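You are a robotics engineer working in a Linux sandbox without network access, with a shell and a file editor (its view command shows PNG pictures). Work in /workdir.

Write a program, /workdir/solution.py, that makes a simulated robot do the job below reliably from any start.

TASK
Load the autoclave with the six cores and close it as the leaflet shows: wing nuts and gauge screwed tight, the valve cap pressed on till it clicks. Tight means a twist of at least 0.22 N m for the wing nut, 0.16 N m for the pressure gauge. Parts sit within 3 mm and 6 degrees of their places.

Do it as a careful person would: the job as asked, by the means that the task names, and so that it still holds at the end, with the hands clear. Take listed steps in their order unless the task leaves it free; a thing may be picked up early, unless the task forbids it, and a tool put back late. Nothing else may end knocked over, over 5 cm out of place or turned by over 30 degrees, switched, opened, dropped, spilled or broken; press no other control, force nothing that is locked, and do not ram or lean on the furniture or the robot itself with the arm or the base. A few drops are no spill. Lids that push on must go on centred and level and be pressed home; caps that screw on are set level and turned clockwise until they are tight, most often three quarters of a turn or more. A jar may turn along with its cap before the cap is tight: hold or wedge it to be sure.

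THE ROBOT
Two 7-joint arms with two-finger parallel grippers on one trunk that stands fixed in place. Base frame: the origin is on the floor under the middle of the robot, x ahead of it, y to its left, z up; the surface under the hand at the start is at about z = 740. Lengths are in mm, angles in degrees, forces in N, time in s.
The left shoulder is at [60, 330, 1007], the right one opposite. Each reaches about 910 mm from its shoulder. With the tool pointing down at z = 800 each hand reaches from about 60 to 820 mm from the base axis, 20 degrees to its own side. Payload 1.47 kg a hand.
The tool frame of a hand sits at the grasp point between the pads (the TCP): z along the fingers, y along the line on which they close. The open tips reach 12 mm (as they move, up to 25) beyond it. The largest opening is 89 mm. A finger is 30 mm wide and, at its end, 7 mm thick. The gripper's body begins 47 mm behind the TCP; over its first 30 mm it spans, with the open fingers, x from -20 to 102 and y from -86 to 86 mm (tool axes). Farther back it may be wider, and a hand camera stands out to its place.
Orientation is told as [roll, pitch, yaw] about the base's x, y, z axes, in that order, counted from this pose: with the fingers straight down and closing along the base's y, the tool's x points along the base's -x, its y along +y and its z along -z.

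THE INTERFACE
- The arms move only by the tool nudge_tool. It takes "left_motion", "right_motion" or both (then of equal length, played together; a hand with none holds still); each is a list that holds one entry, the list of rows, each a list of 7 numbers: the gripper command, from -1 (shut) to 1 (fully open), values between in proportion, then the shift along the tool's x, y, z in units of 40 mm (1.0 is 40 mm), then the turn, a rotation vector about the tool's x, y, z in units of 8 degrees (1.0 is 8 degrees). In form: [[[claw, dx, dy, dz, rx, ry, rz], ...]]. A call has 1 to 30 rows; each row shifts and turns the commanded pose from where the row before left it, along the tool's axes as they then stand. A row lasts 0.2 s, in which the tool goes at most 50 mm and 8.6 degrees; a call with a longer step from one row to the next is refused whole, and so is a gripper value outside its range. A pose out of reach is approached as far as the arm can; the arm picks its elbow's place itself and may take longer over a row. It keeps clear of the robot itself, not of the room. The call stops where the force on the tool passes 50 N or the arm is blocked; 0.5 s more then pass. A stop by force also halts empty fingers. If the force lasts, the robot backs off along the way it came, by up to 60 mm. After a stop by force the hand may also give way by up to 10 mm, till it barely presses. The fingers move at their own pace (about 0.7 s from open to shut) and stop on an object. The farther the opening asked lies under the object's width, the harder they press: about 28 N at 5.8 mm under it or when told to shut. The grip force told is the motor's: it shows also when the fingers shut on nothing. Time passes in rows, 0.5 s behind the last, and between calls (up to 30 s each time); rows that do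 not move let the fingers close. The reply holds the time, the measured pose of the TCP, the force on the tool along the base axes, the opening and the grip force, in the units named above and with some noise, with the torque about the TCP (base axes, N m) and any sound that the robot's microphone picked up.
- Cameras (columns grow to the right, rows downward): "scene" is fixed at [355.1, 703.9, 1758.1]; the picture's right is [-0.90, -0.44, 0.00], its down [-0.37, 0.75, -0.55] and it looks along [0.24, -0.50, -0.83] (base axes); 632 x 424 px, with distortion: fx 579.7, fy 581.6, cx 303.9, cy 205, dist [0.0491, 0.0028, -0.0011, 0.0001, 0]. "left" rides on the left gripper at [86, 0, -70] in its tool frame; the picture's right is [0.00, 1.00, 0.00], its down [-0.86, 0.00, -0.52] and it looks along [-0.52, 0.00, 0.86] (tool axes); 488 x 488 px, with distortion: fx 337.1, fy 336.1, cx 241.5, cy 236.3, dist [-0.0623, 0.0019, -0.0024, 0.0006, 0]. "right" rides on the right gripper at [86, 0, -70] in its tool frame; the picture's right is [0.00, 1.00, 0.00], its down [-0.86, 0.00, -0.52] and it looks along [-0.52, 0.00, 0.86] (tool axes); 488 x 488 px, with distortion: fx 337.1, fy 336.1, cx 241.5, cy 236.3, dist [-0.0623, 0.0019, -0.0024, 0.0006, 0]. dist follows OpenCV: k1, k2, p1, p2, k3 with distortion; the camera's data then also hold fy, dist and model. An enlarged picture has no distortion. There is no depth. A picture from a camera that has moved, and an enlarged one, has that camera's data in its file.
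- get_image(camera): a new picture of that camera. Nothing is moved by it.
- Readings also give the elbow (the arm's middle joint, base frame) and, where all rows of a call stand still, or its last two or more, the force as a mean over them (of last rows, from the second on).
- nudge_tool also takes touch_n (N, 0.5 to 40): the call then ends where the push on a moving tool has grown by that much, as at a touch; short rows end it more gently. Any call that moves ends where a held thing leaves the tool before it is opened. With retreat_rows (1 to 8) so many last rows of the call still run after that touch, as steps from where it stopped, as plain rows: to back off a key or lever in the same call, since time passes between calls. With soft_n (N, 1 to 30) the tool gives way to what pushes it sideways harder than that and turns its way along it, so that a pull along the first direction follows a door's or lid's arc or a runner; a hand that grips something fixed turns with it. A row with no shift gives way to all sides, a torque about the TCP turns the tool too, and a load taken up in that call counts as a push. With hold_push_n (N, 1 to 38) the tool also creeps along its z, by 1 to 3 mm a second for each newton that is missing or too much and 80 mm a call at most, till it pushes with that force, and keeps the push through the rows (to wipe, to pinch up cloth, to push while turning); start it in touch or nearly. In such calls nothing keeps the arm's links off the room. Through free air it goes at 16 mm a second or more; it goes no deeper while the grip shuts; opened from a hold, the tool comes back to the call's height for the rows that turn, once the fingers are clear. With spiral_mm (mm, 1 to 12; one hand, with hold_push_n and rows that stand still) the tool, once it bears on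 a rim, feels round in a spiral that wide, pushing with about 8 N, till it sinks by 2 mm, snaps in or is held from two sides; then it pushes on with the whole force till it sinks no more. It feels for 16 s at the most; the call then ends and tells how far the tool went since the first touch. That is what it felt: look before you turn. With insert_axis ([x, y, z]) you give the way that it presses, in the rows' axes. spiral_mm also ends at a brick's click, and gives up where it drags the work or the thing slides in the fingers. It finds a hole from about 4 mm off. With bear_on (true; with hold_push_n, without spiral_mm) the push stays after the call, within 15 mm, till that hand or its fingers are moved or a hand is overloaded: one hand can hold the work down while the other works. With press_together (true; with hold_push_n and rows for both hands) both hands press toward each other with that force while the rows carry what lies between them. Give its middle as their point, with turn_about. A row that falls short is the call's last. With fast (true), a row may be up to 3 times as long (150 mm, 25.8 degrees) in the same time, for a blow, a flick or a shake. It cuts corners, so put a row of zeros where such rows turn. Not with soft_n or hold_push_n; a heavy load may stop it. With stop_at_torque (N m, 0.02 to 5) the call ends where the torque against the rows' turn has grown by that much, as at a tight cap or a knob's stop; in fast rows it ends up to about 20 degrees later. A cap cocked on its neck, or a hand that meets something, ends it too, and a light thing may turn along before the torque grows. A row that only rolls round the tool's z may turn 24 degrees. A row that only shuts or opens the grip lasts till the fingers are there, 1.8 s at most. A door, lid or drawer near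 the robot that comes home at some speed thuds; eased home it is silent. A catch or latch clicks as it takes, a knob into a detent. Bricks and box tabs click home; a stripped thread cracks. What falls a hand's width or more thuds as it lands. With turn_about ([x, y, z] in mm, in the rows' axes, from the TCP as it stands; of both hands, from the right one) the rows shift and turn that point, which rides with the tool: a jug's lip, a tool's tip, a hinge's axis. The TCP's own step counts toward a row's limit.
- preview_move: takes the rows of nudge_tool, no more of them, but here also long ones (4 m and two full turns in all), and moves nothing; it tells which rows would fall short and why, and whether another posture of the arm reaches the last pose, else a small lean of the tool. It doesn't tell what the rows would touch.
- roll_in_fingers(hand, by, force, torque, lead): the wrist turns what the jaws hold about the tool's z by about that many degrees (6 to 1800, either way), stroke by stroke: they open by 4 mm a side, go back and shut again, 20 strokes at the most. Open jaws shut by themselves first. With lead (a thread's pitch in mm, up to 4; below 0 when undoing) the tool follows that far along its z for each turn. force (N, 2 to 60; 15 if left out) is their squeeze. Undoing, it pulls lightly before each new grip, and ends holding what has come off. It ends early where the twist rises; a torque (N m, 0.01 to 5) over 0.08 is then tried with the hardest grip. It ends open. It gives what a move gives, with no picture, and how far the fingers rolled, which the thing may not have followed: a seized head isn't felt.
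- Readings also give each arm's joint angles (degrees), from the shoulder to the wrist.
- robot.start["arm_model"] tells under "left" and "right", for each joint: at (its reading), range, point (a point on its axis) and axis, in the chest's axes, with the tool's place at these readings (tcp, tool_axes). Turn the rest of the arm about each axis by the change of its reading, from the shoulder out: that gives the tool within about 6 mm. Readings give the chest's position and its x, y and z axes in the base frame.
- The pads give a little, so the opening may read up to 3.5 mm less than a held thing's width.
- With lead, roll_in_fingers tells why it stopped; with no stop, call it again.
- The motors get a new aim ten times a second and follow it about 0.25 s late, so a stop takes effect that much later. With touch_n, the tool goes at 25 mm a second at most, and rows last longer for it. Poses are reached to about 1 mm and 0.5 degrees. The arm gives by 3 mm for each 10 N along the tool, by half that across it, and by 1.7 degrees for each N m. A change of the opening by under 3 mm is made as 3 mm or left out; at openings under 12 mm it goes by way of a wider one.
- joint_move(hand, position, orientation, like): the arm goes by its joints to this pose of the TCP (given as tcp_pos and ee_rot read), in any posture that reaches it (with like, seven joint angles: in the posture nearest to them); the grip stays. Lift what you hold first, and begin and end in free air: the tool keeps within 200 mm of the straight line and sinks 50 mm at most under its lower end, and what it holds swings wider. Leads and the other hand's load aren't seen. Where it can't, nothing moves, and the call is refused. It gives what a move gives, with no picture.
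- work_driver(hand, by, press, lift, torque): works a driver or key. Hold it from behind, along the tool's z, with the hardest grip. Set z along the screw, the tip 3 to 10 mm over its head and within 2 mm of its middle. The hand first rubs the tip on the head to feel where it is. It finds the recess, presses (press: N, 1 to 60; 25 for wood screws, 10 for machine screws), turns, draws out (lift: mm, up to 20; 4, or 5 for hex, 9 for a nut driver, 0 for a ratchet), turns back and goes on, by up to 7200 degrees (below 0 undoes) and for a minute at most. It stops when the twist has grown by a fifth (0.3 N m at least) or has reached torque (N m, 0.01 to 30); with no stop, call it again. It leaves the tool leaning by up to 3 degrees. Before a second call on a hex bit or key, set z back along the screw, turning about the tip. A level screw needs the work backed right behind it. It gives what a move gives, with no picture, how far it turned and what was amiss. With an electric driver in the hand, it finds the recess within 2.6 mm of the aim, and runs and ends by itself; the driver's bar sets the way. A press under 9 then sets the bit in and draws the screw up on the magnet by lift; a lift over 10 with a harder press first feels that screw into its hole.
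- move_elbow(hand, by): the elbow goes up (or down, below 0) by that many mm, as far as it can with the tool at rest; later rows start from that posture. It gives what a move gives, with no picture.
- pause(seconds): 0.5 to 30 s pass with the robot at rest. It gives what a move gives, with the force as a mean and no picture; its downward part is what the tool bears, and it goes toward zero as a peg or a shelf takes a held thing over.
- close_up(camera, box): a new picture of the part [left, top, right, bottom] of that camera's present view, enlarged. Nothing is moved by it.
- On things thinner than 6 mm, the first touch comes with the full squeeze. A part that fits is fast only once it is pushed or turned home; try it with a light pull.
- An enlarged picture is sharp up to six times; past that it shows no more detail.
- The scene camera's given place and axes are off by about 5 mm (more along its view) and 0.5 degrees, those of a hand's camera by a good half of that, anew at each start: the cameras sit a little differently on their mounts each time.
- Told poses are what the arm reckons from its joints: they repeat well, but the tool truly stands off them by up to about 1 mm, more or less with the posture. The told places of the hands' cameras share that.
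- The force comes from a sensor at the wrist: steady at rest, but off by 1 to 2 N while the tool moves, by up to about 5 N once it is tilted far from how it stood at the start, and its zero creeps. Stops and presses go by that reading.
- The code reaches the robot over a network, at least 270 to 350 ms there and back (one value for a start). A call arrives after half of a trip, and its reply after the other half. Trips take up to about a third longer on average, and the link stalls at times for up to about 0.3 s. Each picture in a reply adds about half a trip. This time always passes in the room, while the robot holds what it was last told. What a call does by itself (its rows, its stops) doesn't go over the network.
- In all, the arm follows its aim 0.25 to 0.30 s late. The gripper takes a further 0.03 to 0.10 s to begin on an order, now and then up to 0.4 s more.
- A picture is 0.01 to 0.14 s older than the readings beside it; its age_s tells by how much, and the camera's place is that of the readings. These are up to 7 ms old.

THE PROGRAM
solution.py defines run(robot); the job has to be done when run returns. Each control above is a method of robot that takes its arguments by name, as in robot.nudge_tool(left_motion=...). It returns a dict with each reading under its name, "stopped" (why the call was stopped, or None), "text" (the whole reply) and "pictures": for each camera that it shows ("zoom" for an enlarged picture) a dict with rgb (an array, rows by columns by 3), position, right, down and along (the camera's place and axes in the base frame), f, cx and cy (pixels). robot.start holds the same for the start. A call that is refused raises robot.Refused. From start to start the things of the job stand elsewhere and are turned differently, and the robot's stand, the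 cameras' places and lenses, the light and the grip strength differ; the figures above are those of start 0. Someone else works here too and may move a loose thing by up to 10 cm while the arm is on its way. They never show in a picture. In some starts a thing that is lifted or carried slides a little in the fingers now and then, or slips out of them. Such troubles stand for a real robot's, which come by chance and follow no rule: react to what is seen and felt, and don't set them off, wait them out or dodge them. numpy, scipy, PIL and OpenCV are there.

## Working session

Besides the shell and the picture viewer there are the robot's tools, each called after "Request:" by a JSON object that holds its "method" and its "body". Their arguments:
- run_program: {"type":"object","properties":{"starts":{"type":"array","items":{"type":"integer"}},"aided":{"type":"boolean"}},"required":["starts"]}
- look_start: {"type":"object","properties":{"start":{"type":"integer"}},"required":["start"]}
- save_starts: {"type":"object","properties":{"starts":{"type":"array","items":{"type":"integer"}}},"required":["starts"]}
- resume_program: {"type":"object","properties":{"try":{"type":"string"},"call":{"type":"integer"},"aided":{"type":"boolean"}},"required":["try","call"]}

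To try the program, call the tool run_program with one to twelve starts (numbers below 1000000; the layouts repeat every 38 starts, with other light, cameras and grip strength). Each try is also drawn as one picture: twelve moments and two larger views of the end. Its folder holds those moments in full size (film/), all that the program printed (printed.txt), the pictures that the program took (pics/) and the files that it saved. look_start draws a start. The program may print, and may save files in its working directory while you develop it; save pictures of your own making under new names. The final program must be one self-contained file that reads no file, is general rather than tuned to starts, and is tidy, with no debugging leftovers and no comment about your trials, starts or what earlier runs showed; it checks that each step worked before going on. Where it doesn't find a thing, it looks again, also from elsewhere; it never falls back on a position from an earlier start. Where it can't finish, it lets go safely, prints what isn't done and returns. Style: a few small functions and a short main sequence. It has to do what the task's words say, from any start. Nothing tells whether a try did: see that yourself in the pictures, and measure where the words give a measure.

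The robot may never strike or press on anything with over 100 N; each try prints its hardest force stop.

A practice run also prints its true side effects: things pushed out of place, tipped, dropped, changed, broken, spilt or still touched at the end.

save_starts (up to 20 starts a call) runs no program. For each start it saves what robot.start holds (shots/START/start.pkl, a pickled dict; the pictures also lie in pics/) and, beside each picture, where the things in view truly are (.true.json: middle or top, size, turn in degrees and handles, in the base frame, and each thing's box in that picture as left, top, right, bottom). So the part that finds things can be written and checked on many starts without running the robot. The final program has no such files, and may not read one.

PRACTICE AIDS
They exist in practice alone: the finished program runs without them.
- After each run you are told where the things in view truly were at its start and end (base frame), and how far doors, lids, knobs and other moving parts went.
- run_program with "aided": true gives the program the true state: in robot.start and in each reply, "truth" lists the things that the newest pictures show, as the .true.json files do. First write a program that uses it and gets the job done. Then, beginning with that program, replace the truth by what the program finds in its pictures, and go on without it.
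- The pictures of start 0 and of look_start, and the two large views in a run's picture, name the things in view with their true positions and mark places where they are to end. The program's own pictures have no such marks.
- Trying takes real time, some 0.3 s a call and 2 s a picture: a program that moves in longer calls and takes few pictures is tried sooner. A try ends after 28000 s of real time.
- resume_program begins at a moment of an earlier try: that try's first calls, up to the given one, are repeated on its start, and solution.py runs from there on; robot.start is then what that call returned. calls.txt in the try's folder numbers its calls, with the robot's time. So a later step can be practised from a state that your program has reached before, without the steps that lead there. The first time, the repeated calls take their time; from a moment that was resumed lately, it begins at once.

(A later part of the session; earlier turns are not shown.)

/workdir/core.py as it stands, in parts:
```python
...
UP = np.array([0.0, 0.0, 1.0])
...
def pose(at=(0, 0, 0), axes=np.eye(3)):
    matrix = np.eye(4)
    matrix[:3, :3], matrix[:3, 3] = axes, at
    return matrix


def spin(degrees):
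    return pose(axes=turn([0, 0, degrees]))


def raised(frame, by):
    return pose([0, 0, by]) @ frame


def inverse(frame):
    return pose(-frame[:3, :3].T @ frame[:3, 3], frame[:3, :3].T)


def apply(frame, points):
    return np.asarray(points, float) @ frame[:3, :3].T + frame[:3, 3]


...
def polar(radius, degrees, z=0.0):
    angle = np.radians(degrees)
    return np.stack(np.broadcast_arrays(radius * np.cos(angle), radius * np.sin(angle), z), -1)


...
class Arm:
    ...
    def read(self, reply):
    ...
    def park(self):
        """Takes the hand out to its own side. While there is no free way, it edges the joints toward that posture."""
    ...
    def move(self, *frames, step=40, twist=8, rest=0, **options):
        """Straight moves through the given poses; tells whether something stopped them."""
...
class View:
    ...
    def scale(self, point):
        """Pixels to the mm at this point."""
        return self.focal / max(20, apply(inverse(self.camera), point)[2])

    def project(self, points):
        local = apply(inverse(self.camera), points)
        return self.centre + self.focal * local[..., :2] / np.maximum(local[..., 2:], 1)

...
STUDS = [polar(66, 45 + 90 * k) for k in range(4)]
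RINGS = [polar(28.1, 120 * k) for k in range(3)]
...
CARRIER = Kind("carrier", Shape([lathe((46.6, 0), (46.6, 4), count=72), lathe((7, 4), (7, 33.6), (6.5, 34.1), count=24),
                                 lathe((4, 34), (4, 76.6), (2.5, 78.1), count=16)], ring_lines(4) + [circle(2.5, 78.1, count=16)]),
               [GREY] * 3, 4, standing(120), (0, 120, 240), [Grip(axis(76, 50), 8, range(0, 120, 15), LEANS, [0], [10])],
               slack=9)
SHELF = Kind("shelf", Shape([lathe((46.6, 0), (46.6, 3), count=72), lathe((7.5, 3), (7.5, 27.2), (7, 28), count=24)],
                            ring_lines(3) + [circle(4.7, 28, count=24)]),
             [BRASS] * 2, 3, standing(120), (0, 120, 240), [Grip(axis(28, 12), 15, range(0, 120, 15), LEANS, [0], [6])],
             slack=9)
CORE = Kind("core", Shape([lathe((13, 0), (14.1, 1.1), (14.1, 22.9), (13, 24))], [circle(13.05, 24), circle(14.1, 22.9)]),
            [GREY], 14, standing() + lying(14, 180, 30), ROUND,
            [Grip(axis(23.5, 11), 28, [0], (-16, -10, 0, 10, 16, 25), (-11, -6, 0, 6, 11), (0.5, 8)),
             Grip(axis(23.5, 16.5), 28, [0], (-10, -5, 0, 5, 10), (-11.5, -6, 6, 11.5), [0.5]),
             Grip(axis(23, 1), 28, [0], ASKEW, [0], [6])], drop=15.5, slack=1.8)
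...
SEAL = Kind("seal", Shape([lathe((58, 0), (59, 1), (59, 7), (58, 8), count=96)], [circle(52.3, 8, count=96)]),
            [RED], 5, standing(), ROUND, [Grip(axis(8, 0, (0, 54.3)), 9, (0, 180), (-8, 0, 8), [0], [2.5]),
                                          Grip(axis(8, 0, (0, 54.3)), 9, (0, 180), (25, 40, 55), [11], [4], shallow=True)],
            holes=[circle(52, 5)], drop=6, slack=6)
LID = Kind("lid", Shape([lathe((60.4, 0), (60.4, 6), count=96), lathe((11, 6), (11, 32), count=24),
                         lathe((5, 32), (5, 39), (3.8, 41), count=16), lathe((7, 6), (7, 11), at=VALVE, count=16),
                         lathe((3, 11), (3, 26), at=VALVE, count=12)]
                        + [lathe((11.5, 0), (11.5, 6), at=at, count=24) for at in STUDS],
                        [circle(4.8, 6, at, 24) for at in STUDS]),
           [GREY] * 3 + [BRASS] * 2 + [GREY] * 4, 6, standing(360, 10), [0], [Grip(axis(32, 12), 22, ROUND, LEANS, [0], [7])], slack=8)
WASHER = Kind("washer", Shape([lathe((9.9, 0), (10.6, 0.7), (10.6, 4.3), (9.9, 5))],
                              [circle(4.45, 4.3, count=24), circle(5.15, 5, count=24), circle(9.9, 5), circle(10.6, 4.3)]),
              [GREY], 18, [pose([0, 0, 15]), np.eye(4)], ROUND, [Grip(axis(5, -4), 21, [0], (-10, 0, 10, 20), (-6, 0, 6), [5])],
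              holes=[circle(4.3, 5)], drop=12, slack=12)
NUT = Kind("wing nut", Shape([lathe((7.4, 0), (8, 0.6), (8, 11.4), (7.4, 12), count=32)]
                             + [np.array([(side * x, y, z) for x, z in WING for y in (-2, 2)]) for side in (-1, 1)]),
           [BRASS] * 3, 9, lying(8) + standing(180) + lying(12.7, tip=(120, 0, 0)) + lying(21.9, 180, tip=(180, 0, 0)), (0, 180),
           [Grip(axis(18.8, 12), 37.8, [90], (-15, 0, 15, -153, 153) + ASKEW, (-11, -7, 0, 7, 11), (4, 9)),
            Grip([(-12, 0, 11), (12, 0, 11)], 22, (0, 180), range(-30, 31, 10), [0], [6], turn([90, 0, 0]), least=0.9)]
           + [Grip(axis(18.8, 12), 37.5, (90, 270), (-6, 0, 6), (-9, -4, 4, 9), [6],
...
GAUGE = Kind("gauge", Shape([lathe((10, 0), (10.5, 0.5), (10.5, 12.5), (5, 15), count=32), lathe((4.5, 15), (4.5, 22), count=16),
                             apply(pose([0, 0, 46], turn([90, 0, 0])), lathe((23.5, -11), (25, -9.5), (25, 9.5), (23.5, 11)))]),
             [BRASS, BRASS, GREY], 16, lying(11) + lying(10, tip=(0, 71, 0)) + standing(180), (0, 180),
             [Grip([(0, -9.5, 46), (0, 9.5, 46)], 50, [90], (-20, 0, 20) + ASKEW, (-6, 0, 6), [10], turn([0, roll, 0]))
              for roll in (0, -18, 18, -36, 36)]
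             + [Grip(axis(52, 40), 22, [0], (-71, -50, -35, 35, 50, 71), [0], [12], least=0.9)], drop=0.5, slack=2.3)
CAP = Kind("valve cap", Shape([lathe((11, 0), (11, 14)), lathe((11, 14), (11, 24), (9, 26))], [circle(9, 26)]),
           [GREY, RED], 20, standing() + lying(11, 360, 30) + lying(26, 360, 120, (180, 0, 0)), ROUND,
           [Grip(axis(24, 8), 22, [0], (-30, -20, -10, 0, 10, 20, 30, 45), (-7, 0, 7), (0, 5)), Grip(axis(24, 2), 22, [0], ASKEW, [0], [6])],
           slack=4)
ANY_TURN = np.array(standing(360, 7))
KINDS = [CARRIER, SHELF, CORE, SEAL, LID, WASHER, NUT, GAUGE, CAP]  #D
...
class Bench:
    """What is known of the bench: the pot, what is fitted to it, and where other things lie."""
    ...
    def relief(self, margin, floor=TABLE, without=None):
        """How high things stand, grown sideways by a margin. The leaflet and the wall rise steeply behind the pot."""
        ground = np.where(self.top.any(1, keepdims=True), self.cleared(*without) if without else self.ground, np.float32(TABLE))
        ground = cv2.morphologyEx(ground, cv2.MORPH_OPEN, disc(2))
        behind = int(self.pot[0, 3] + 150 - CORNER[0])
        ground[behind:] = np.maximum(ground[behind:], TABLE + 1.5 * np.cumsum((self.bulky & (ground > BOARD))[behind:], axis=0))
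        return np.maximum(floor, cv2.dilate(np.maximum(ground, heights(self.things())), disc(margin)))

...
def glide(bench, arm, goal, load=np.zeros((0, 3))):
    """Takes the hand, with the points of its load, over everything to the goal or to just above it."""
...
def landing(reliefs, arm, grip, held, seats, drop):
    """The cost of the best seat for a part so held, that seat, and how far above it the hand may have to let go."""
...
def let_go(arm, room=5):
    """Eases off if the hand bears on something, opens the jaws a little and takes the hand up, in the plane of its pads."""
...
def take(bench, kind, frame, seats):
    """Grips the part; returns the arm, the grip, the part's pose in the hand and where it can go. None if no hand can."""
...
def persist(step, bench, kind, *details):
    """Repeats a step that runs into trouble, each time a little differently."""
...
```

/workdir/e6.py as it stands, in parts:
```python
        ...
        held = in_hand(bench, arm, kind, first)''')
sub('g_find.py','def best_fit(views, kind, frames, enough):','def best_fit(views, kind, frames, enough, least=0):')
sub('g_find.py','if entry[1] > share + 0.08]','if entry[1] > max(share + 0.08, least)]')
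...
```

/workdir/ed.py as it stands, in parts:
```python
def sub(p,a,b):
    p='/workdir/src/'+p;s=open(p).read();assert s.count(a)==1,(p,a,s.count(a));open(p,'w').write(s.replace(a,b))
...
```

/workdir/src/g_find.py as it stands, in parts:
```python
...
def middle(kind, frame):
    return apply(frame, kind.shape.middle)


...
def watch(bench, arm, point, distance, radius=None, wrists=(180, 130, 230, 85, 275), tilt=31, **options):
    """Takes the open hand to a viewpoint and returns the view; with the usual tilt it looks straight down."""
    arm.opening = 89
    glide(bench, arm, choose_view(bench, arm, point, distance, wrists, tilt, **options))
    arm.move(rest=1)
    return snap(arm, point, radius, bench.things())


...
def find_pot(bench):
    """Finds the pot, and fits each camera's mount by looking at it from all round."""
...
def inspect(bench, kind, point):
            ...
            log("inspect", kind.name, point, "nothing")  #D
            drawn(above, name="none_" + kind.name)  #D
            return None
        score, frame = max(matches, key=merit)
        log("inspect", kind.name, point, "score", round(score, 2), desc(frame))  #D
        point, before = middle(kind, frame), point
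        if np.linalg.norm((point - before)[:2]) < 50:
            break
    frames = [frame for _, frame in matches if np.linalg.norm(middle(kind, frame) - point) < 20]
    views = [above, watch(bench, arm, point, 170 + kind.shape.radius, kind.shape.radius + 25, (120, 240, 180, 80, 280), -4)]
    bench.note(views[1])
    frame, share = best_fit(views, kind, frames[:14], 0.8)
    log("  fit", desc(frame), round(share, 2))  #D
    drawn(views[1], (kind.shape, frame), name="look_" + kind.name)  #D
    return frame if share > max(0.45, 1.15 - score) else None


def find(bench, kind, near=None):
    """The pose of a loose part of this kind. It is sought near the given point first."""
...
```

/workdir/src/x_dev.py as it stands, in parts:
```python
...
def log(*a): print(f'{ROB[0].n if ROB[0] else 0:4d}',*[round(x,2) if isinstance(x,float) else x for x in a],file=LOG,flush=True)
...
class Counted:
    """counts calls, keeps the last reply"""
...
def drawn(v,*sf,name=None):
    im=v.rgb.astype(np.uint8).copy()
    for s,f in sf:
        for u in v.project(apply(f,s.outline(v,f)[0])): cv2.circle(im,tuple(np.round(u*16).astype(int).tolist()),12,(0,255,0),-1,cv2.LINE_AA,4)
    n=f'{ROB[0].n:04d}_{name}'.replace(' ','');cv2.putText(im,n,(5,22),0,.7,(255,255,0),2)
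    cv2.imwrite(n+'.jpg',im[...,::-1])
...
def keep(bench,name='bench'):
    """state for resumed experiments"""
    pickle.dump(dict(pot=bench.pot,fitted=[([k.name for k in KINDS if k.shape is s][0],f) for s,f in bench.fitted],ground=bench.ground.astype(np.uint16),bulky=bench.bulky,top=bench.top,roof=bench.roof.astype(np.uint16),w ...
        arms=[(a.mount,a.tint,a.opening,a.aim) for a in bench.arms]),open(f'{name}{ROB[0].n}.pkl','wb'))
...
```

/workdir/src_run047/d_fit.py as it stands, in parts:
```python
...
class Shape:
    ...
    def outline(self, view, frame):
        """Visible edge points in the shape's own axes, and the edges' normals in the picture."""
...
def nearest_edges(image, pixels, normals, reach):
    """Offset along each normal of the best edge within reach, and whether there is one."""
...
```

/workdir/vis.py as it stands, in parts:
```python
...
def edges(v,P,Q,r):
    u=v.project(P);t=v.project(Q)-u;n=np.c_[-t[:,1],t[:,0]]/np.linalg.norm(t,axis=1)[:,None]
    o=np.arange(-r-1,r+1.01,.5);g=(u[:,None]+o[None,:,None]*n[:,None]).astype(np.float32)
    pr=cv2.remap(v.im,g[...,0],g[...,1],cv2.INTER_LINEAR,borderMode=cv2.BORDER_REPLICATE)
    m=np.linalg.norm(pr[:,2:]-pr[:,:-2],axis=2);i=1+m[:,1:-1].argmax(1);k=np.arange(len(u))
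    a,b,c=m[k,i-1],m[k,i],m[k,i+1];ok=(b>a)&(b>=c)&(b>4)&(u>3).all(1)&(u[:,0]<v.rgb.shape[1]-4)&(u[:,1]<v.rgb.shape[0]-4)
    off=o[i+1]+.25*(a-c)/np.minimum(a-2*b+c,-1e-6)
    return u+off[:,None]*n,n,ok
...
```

View /workdir/v/a.png

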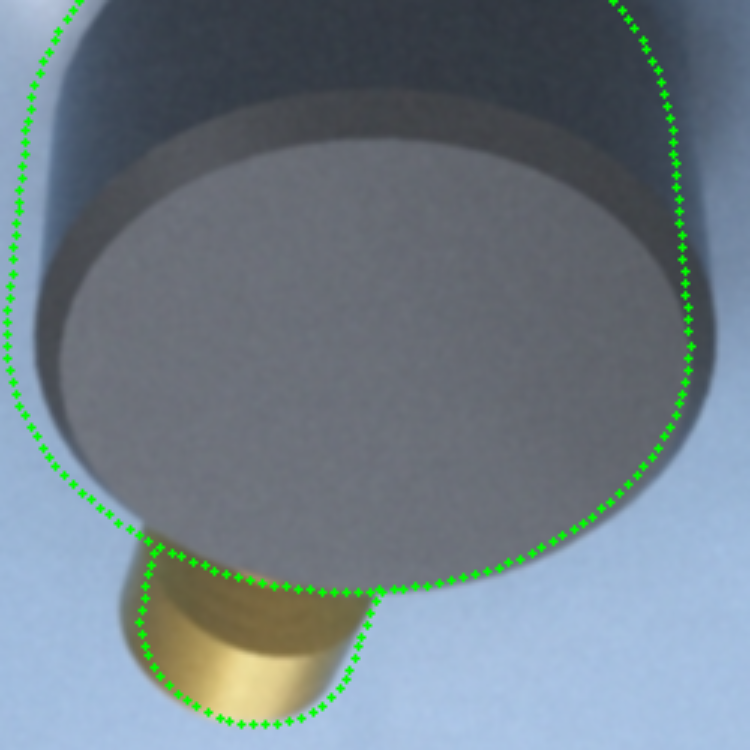

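```bash
cd /workdir; cp -r src src_run050; sed -n 26,154p src/f_room.py; sed -n 1,76p src/a_head.py | grep -E "^def |^class |^[A-Z]|^import|^from"
```

```text
def heights(things):
    """A map of how high these things stand, a cell to the mm."""
    image = np.full(CELLS, TABLE, np.float32)
    for solid in sorted((apply(frame, solid) for shape, frame in things for solid in shape.solids), key=lambda s: s[:, 2].max()):
        fill(image, solid - CORNER, solid[:, 2].max())
    return image


def under(image, points):
    """What a map holds below each point."""
    cells = np.clip(np.round(points[..., :2] - CORNER[:2]).astype(int), 0, np.array(CELLS) - 1)
    return image[cells[..., 0], cells[..., 1]]


def gaps(relief, frames, points):
    """For each pose, how far the points could still sink."""
    frames = np.reshape(frames, (-1, 4, 4))
    placed = points @ frames[:, :3, :3].transpose(0, 2, 1) + frames[:, None, :3, 3]
    return (placed[..., 2] - under(relief, placed)).min(1)


class Bench:
    """What is known of the bench: the pot, what is fitted to it, and where other things lie."""

    def __init__(self, robot):
        self.robot, self.arms = robot, [Arm(robot, "left"), Arm(robot, "right")]
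        self.pot, self.fitted, self.working = None, [], self.arms[1]
        self.dice, self.doubt, self.relays, self.near = np.random.default_rng(0), 0, 0, None
        self.forget()

    def forget(self):
        self.views, self.spent, self.ground = [], [], np.full(CELLS, CLUTTER, np.float32)
        self.roof, self.bulky, self.top = np.full(CELLS, SKY, np.float32), np.zeros(CELLS, bool), np.ones(CELLS, bool)

    def things(self):
        if self.pot is None:
            return []
        return [(WALL, self.pot), (FOOT, self.pot)] + [(shape, self.pot @ frame) for shape, frame in self.fitted]

    def note(self, view):
        """Marks what a view shows to be bare bench or board, and the bench's edges. Large patches left are leaflet or wall.

        The roof is how high things can stand at most, since the bench was seen through the air over them.
        """
        for level in (60, 45, 30):
            through = sum(view.plan(colour, CORNER + level * UP, CELLS) for colour in (BARE, WOOD)) > 0.6
            self.roof[through & (self.roof > TABLE + level)] = TABLE + level
        self.ground[(view.plan(WOOD, CORNER, CELLS) > 0.6) & (self.ground > BOARD)] = BOARD
        self.ground[view.plan(BARE, CORNER, CELLS) > 0.6] = TABLE
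        rows, columns = (np.flatnonzero(share >= 0.4 * share.max()) for share in map((self.ground <= BOARD).mean, (1, 0)))
        self.top[:] = False
        self.top[rows[0]:, columns[0]:columns[-1]] = True
        covered = np.uint8((self.ground > BOARD) & (heights(self.things()) == TABLE))
        covered = cv2.morphologyEx(covered, cv2.MORPH_CLOSE, np.ones((9, 9)))
        dense = cv2.blur(np.float32(covered), (260, 100)) > 0.88
        self.bulky = (cv2.dilate(np.uint8(dense), np.ones((100, 260))) & covered) > 0

    def renew(self, view, point):
        """Marks anew what a view shows round a point, since things may have come to lie there."""
        around = heights([(Shape([lathe((120, 0), (120, 1))]), pose([*point[:2], TABLE]))]) > TABLE
        self.ground[around & (sum(view.plan(colour, CORNER, CELLS) for colour in (GREY, BRASS, RED)) > 0.6)] = CLUTTER

    def cleared(self, shape, frame):
        """The map without this part."""
        own = (cv2.dilate(heights([(shape, frame)]), disc(5)) > TABLE) & (self.ground > BOARD)
        return np.where(own, np.float32(TABLE if apply(frame, shape.corners)[:, 2].min() < TABLE + 5 else BOARD), self.ground)

    def relief(self, margin, floor=TABLE, without=None):
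        """How high things stand, grown sideways by a margin. The leaflet and the wall rise steeply behind the pot."""
        ground = np.where(self.top.any(1, keepdims=True), self.cleared(*without) if without else self.ground, np.float32(TABLE))
        ground = cv2.morphologyEx(ground, cv2.MORPH_OPEN, disc(2))
        behind = int(self.pot[0, 3] + 150 - CORNER[0])
        ground[behind:] = np.maximum(ground[behind:], TABLE + 1.5 * np.cumsum((self.bulky & (ground > BOARD))[behind:], axis=0))
        return np.maximum(floor, cv2.dilate(np.maximum(ground, heights(self.things())), disc(margin)))

    def lowest_way(self):
        """What a load has to pass over; it is carried low so that it can't fall far."""
        taken = (self.ground > BOARD) & self.top.any(1, keepdims=True)
        return self.relief(14, cv2.dilate(np.where(taken, self.roof, np.float32(TABLE + 30)), disc(14)))

    def room(self, without):
        """A map of how far it is to the nearest thing or edge."""
        return cv2.distanceTransform(np.uint8((self.relief(1, without=without) == TABLE) & self.top), cv2.DIST_L2, 5)

    def within(self, point):
        """Whether a point is over the bench and not too far off for the arms."""
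        return under(self.top, point) and np.linalg.norm((point - self.nearest(point).shoulder)[:2]) < 920

    def nearest(self, point):
        return min(self.arms, key=lambda arm: np.linalg.norm(arm.shoulder - point))

    def use(self, arm):
        """Parks the other arm, if it was at work."""
        other, self.working = self.working, arm
        if other is not arm:
            other.park()


def steadied(path):
    """A path for a load: low, not swinging back toward the bench's edge and, for a nearly upright hand, not tilting."""
    least = path[[0, -1], :3, 3].min(0)
    path[:, 0, 3], path[1:-1, 2, 3] = np.maximum(path[:, 0, 3], least[0]), least[2]
    if path[[0, -1], 2, 2].max() < -0.89:
        ups = np.linspace(path[0, 2, :3], path[-1, 2, :3], len(path))
        path[:, :3, :3] = path[:, :3, :3] @ turn(np.degrees(np.cross(ups, path[:, 2, :3])))
    return path


def glide(bench, arm, goal, load=np.zeros((0, 3))):
    """Takes the hand, with the points of its load, over everything to the goal or to just above it."""
    bench.use(arm)
    relief = bench.lowest_way() if len(load) else bench.relief(14, SKY)
    points = np.vstack([hand_points(*np.linspace(0, max(arm.opening, arm.width), 3)), load])
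    last = arm.drawn_in([raised(goal, max(0, 12 - gaps(relief, goal, points)[0]))])
    for prepare, bend in ((arm.unwind, 42), (arm.unwind, 60), (arm.park, 60)):
        if bend > 42 or len(arm.arc(last[0])) > 4:
            prepare()
        path = steadied(arm.arc(goal)) if len(load) else arm.arc(goal)
        for _ in range(2):
            level = path[:, 2, 3] + np.maximum(0, 12 - gaps(relief, path, points))
            level = np.maximum.reduce([level, np.append(level[1:], 0), np.append(0, level[:-1])])
            path[:, 2, 3] = np.minimum(np.maximum.accumulate(level), np.maximum.accumulate(level[::-1])[::-1])
            path = arm.drawn_in(path, bend)
        if not arm.move(*path, *last, step=45, twist=8.4):
            return
        show(arm, f"BLOCKED {arm.joints}")  #D
        if arm.stopped:
            break
    raise Trouble("the hand's move was cut short")
from collections import namedtuple
from itertools import product
import cv2
import numpy as np
from scipy.spatial import ConvexHull
from scipy.spatial.transform import Rotation
UP = np.array([0.0, 0.0, 1.0])
TABLE = 740.0
class Trouble(Exception):
class Lost(Exception):
def turn(vector):
def pose(at=(0, 0, 0), axes=np.eye(3)):
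def spin(degrees):
def raised(frame, by):
def inverse(frame):
def apply(frame, points):
def heading(vector):
def polar(radius, degrees, z=0.0):
def wrap(degrees, period=360):
def slant(frame):
def apart(a, b):
def pointing(yaw, tilt=0.0):
```

```bash
cd /workdir; python3 - <<'E'
from ed import *
sub('g_find.py','''    frames = [frame for _, frame in matches if np.linalg.norm(middle(kind, frame) - point) < 20]
''','''    frames = [frame for rating, frame in matches if rating > score - 0.2 and np.linalg.norm(middle(kind, frame) - point) < 20]
''')
sub('g_find.py','frames[:14]','frames[:10]')
s=open('/workdir/src/d_fit.py').read()
s+='''

def trace(views, kind, spots):
    """Resting poses of a kind on these spots, those first whose outline meets the most edges. Colours play no part."""
    found, shifts = [], spots - spots.mean(0)
    for rest in kind.rests:
        frame, shares = pose(spots.mean(0) - apply(rest, kind.shape.middle) * [1, 1, 0]) @ rest, 0
        for view in views:
            points, normals = kind.shape.outline(view, frame)
            seen = [nearest_edges(view.rgb, view.project(point + shifts), np.tile(normal, (len(spots), 1)), 1.5 * view.scale(point))[1]
                    for point, normal in zip(apply(frame, points), normals)]
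            shares = shares + np.mean(seen, axis=0)
        found += [(shares[index], pose(shifts[index]) @ frame) for index in np.argsort(-shares)[:12]]
    return [frame for _, frame in sorted(found, key=lambda entry: -entry[0])]
'''
open('/workdir/src/d_fit.py','w').write(s)
E
cat > src/y17.py <<'E'


def dump(bench, kind, tag):
    shape, seat = [entry for entry in bench.fitted if entry[0].radius > 45][-1]
    point = apply(bench.pot @ seat, 20 * UP)
    views = [watch(bench, bench.working, point, 230, 95, (180, 130, 230, 100, 260), leans=leans) for leans in ((16, 26, 8), (-7, 0, -14))]
    truth = bench.robot.last.get('truth')
    pickle.dump(dict(kind=kind.name, truth=truth, pot=bench.pot, fitted=[([k.name for k in KINDS if k.shape is s][0], f) for s, f in bench.fitted],
                     views=[dict(rgb=v.rgb.astype(np.float16), camera=v.camera, f=v.focal, c=v.centre, hand=v.blockers[0][1]) for v in views]),
                open(f'stray_{bench.robot.n:04d}_{tag}.pkl', 'wb'))
    for i, v in enumerate(views): drawn(v, name=f'stray{i}_{tag}')


def spill(bench, kind, seats, rng, spread):
    near = None
    for _ in range(4):
        frame = find(bench, kind, near)
        arm, grip, held, goals = take(bench, kind, frame, seats)
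        arm.move(raised(arm.aim, 25), step=10)
        _, goal, rise = landing([bench.relief(m) for m in (2, 5)], arm, grip, held, seats, kind.drop + 20)
        if goals is not seats: goal = pose(seats[0, :3, 3] - apply(arm.pose @ held, kind.shape.middle) + 20 * UP) @ arm.pose @ held
        glide(bench, arm, pose([*rng.uniform(-spread, spread, 2), 0]) @ goal @ inverse(held), apply(held, kind.shape.corners))
        arm.grip(arm.width + 12)
        arm.move(rest=5)
        let_go(arm)
        log('SPILT', kind.name)
        keep(bench)
        return


def run(robot):
    bench = Bench(Counted(robot))
    rng = np.random.default_rng(int(abs(robot.start['left_tcp_pos'][0] * 1000 + robot.start['right_tcp_pos'][1] * 10)))
    find_pot(bench)
    mode = rng.integers(4)
    log('MODE', mode)
    try:
        if mode < 2:
            tray, level = persist(install, bench, CARRIER, pose(-80 * UP) @ CARRIER.turns), 4
            if mode:
                tray, level = persist(install, bench, SHELF, pose([*tray[:2, 3], -46]) @ SHELF.turns), 3
            count = rng.integers(3)
            for ring in RINGS[:count]:
                dump(bench, CORE, 'none')
                persist(install, bench, CORE, pose(ring + level * UP) @ ANY_TURN, tray)
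            dump(bench, CORE, 'none')
            spill(bench, CORE, bench.pot @ tray @ pose(RINGS[count] + level * UP) @ ANY_TURN, rng, 6)
            dump(bench, CORE, 'core')
        else:
            persist(install, bench, SEAL, ANY_TURN)
            persist(install, bench, LID, pose(8 * UP) @ spin(-90) @ LID.turns)
            persist(install, bench, WASHER, pose(STUDS[0] + 14 * UP) @ ANY_TURN)
            dump(bench, WASHER, 'none')
            for kind, angle in zip((WASHER, NUT, CAP, GAUGE), rng.permutation([0, 90, 180, -45])):
                spill(bench, kind, bench.pot @ pose(polar(36, angle, 20)) @ ANY_TURN, rng, 6)
                dump(bench, kind, kind.name.split()[-1])
    except (Trouble, Lost, TypeError) as e:
        log("TROUBLE", e)
        let_go(bench.working)
    bench.working.park()
E
./mk.sh y17
```

```text
(no output)
```

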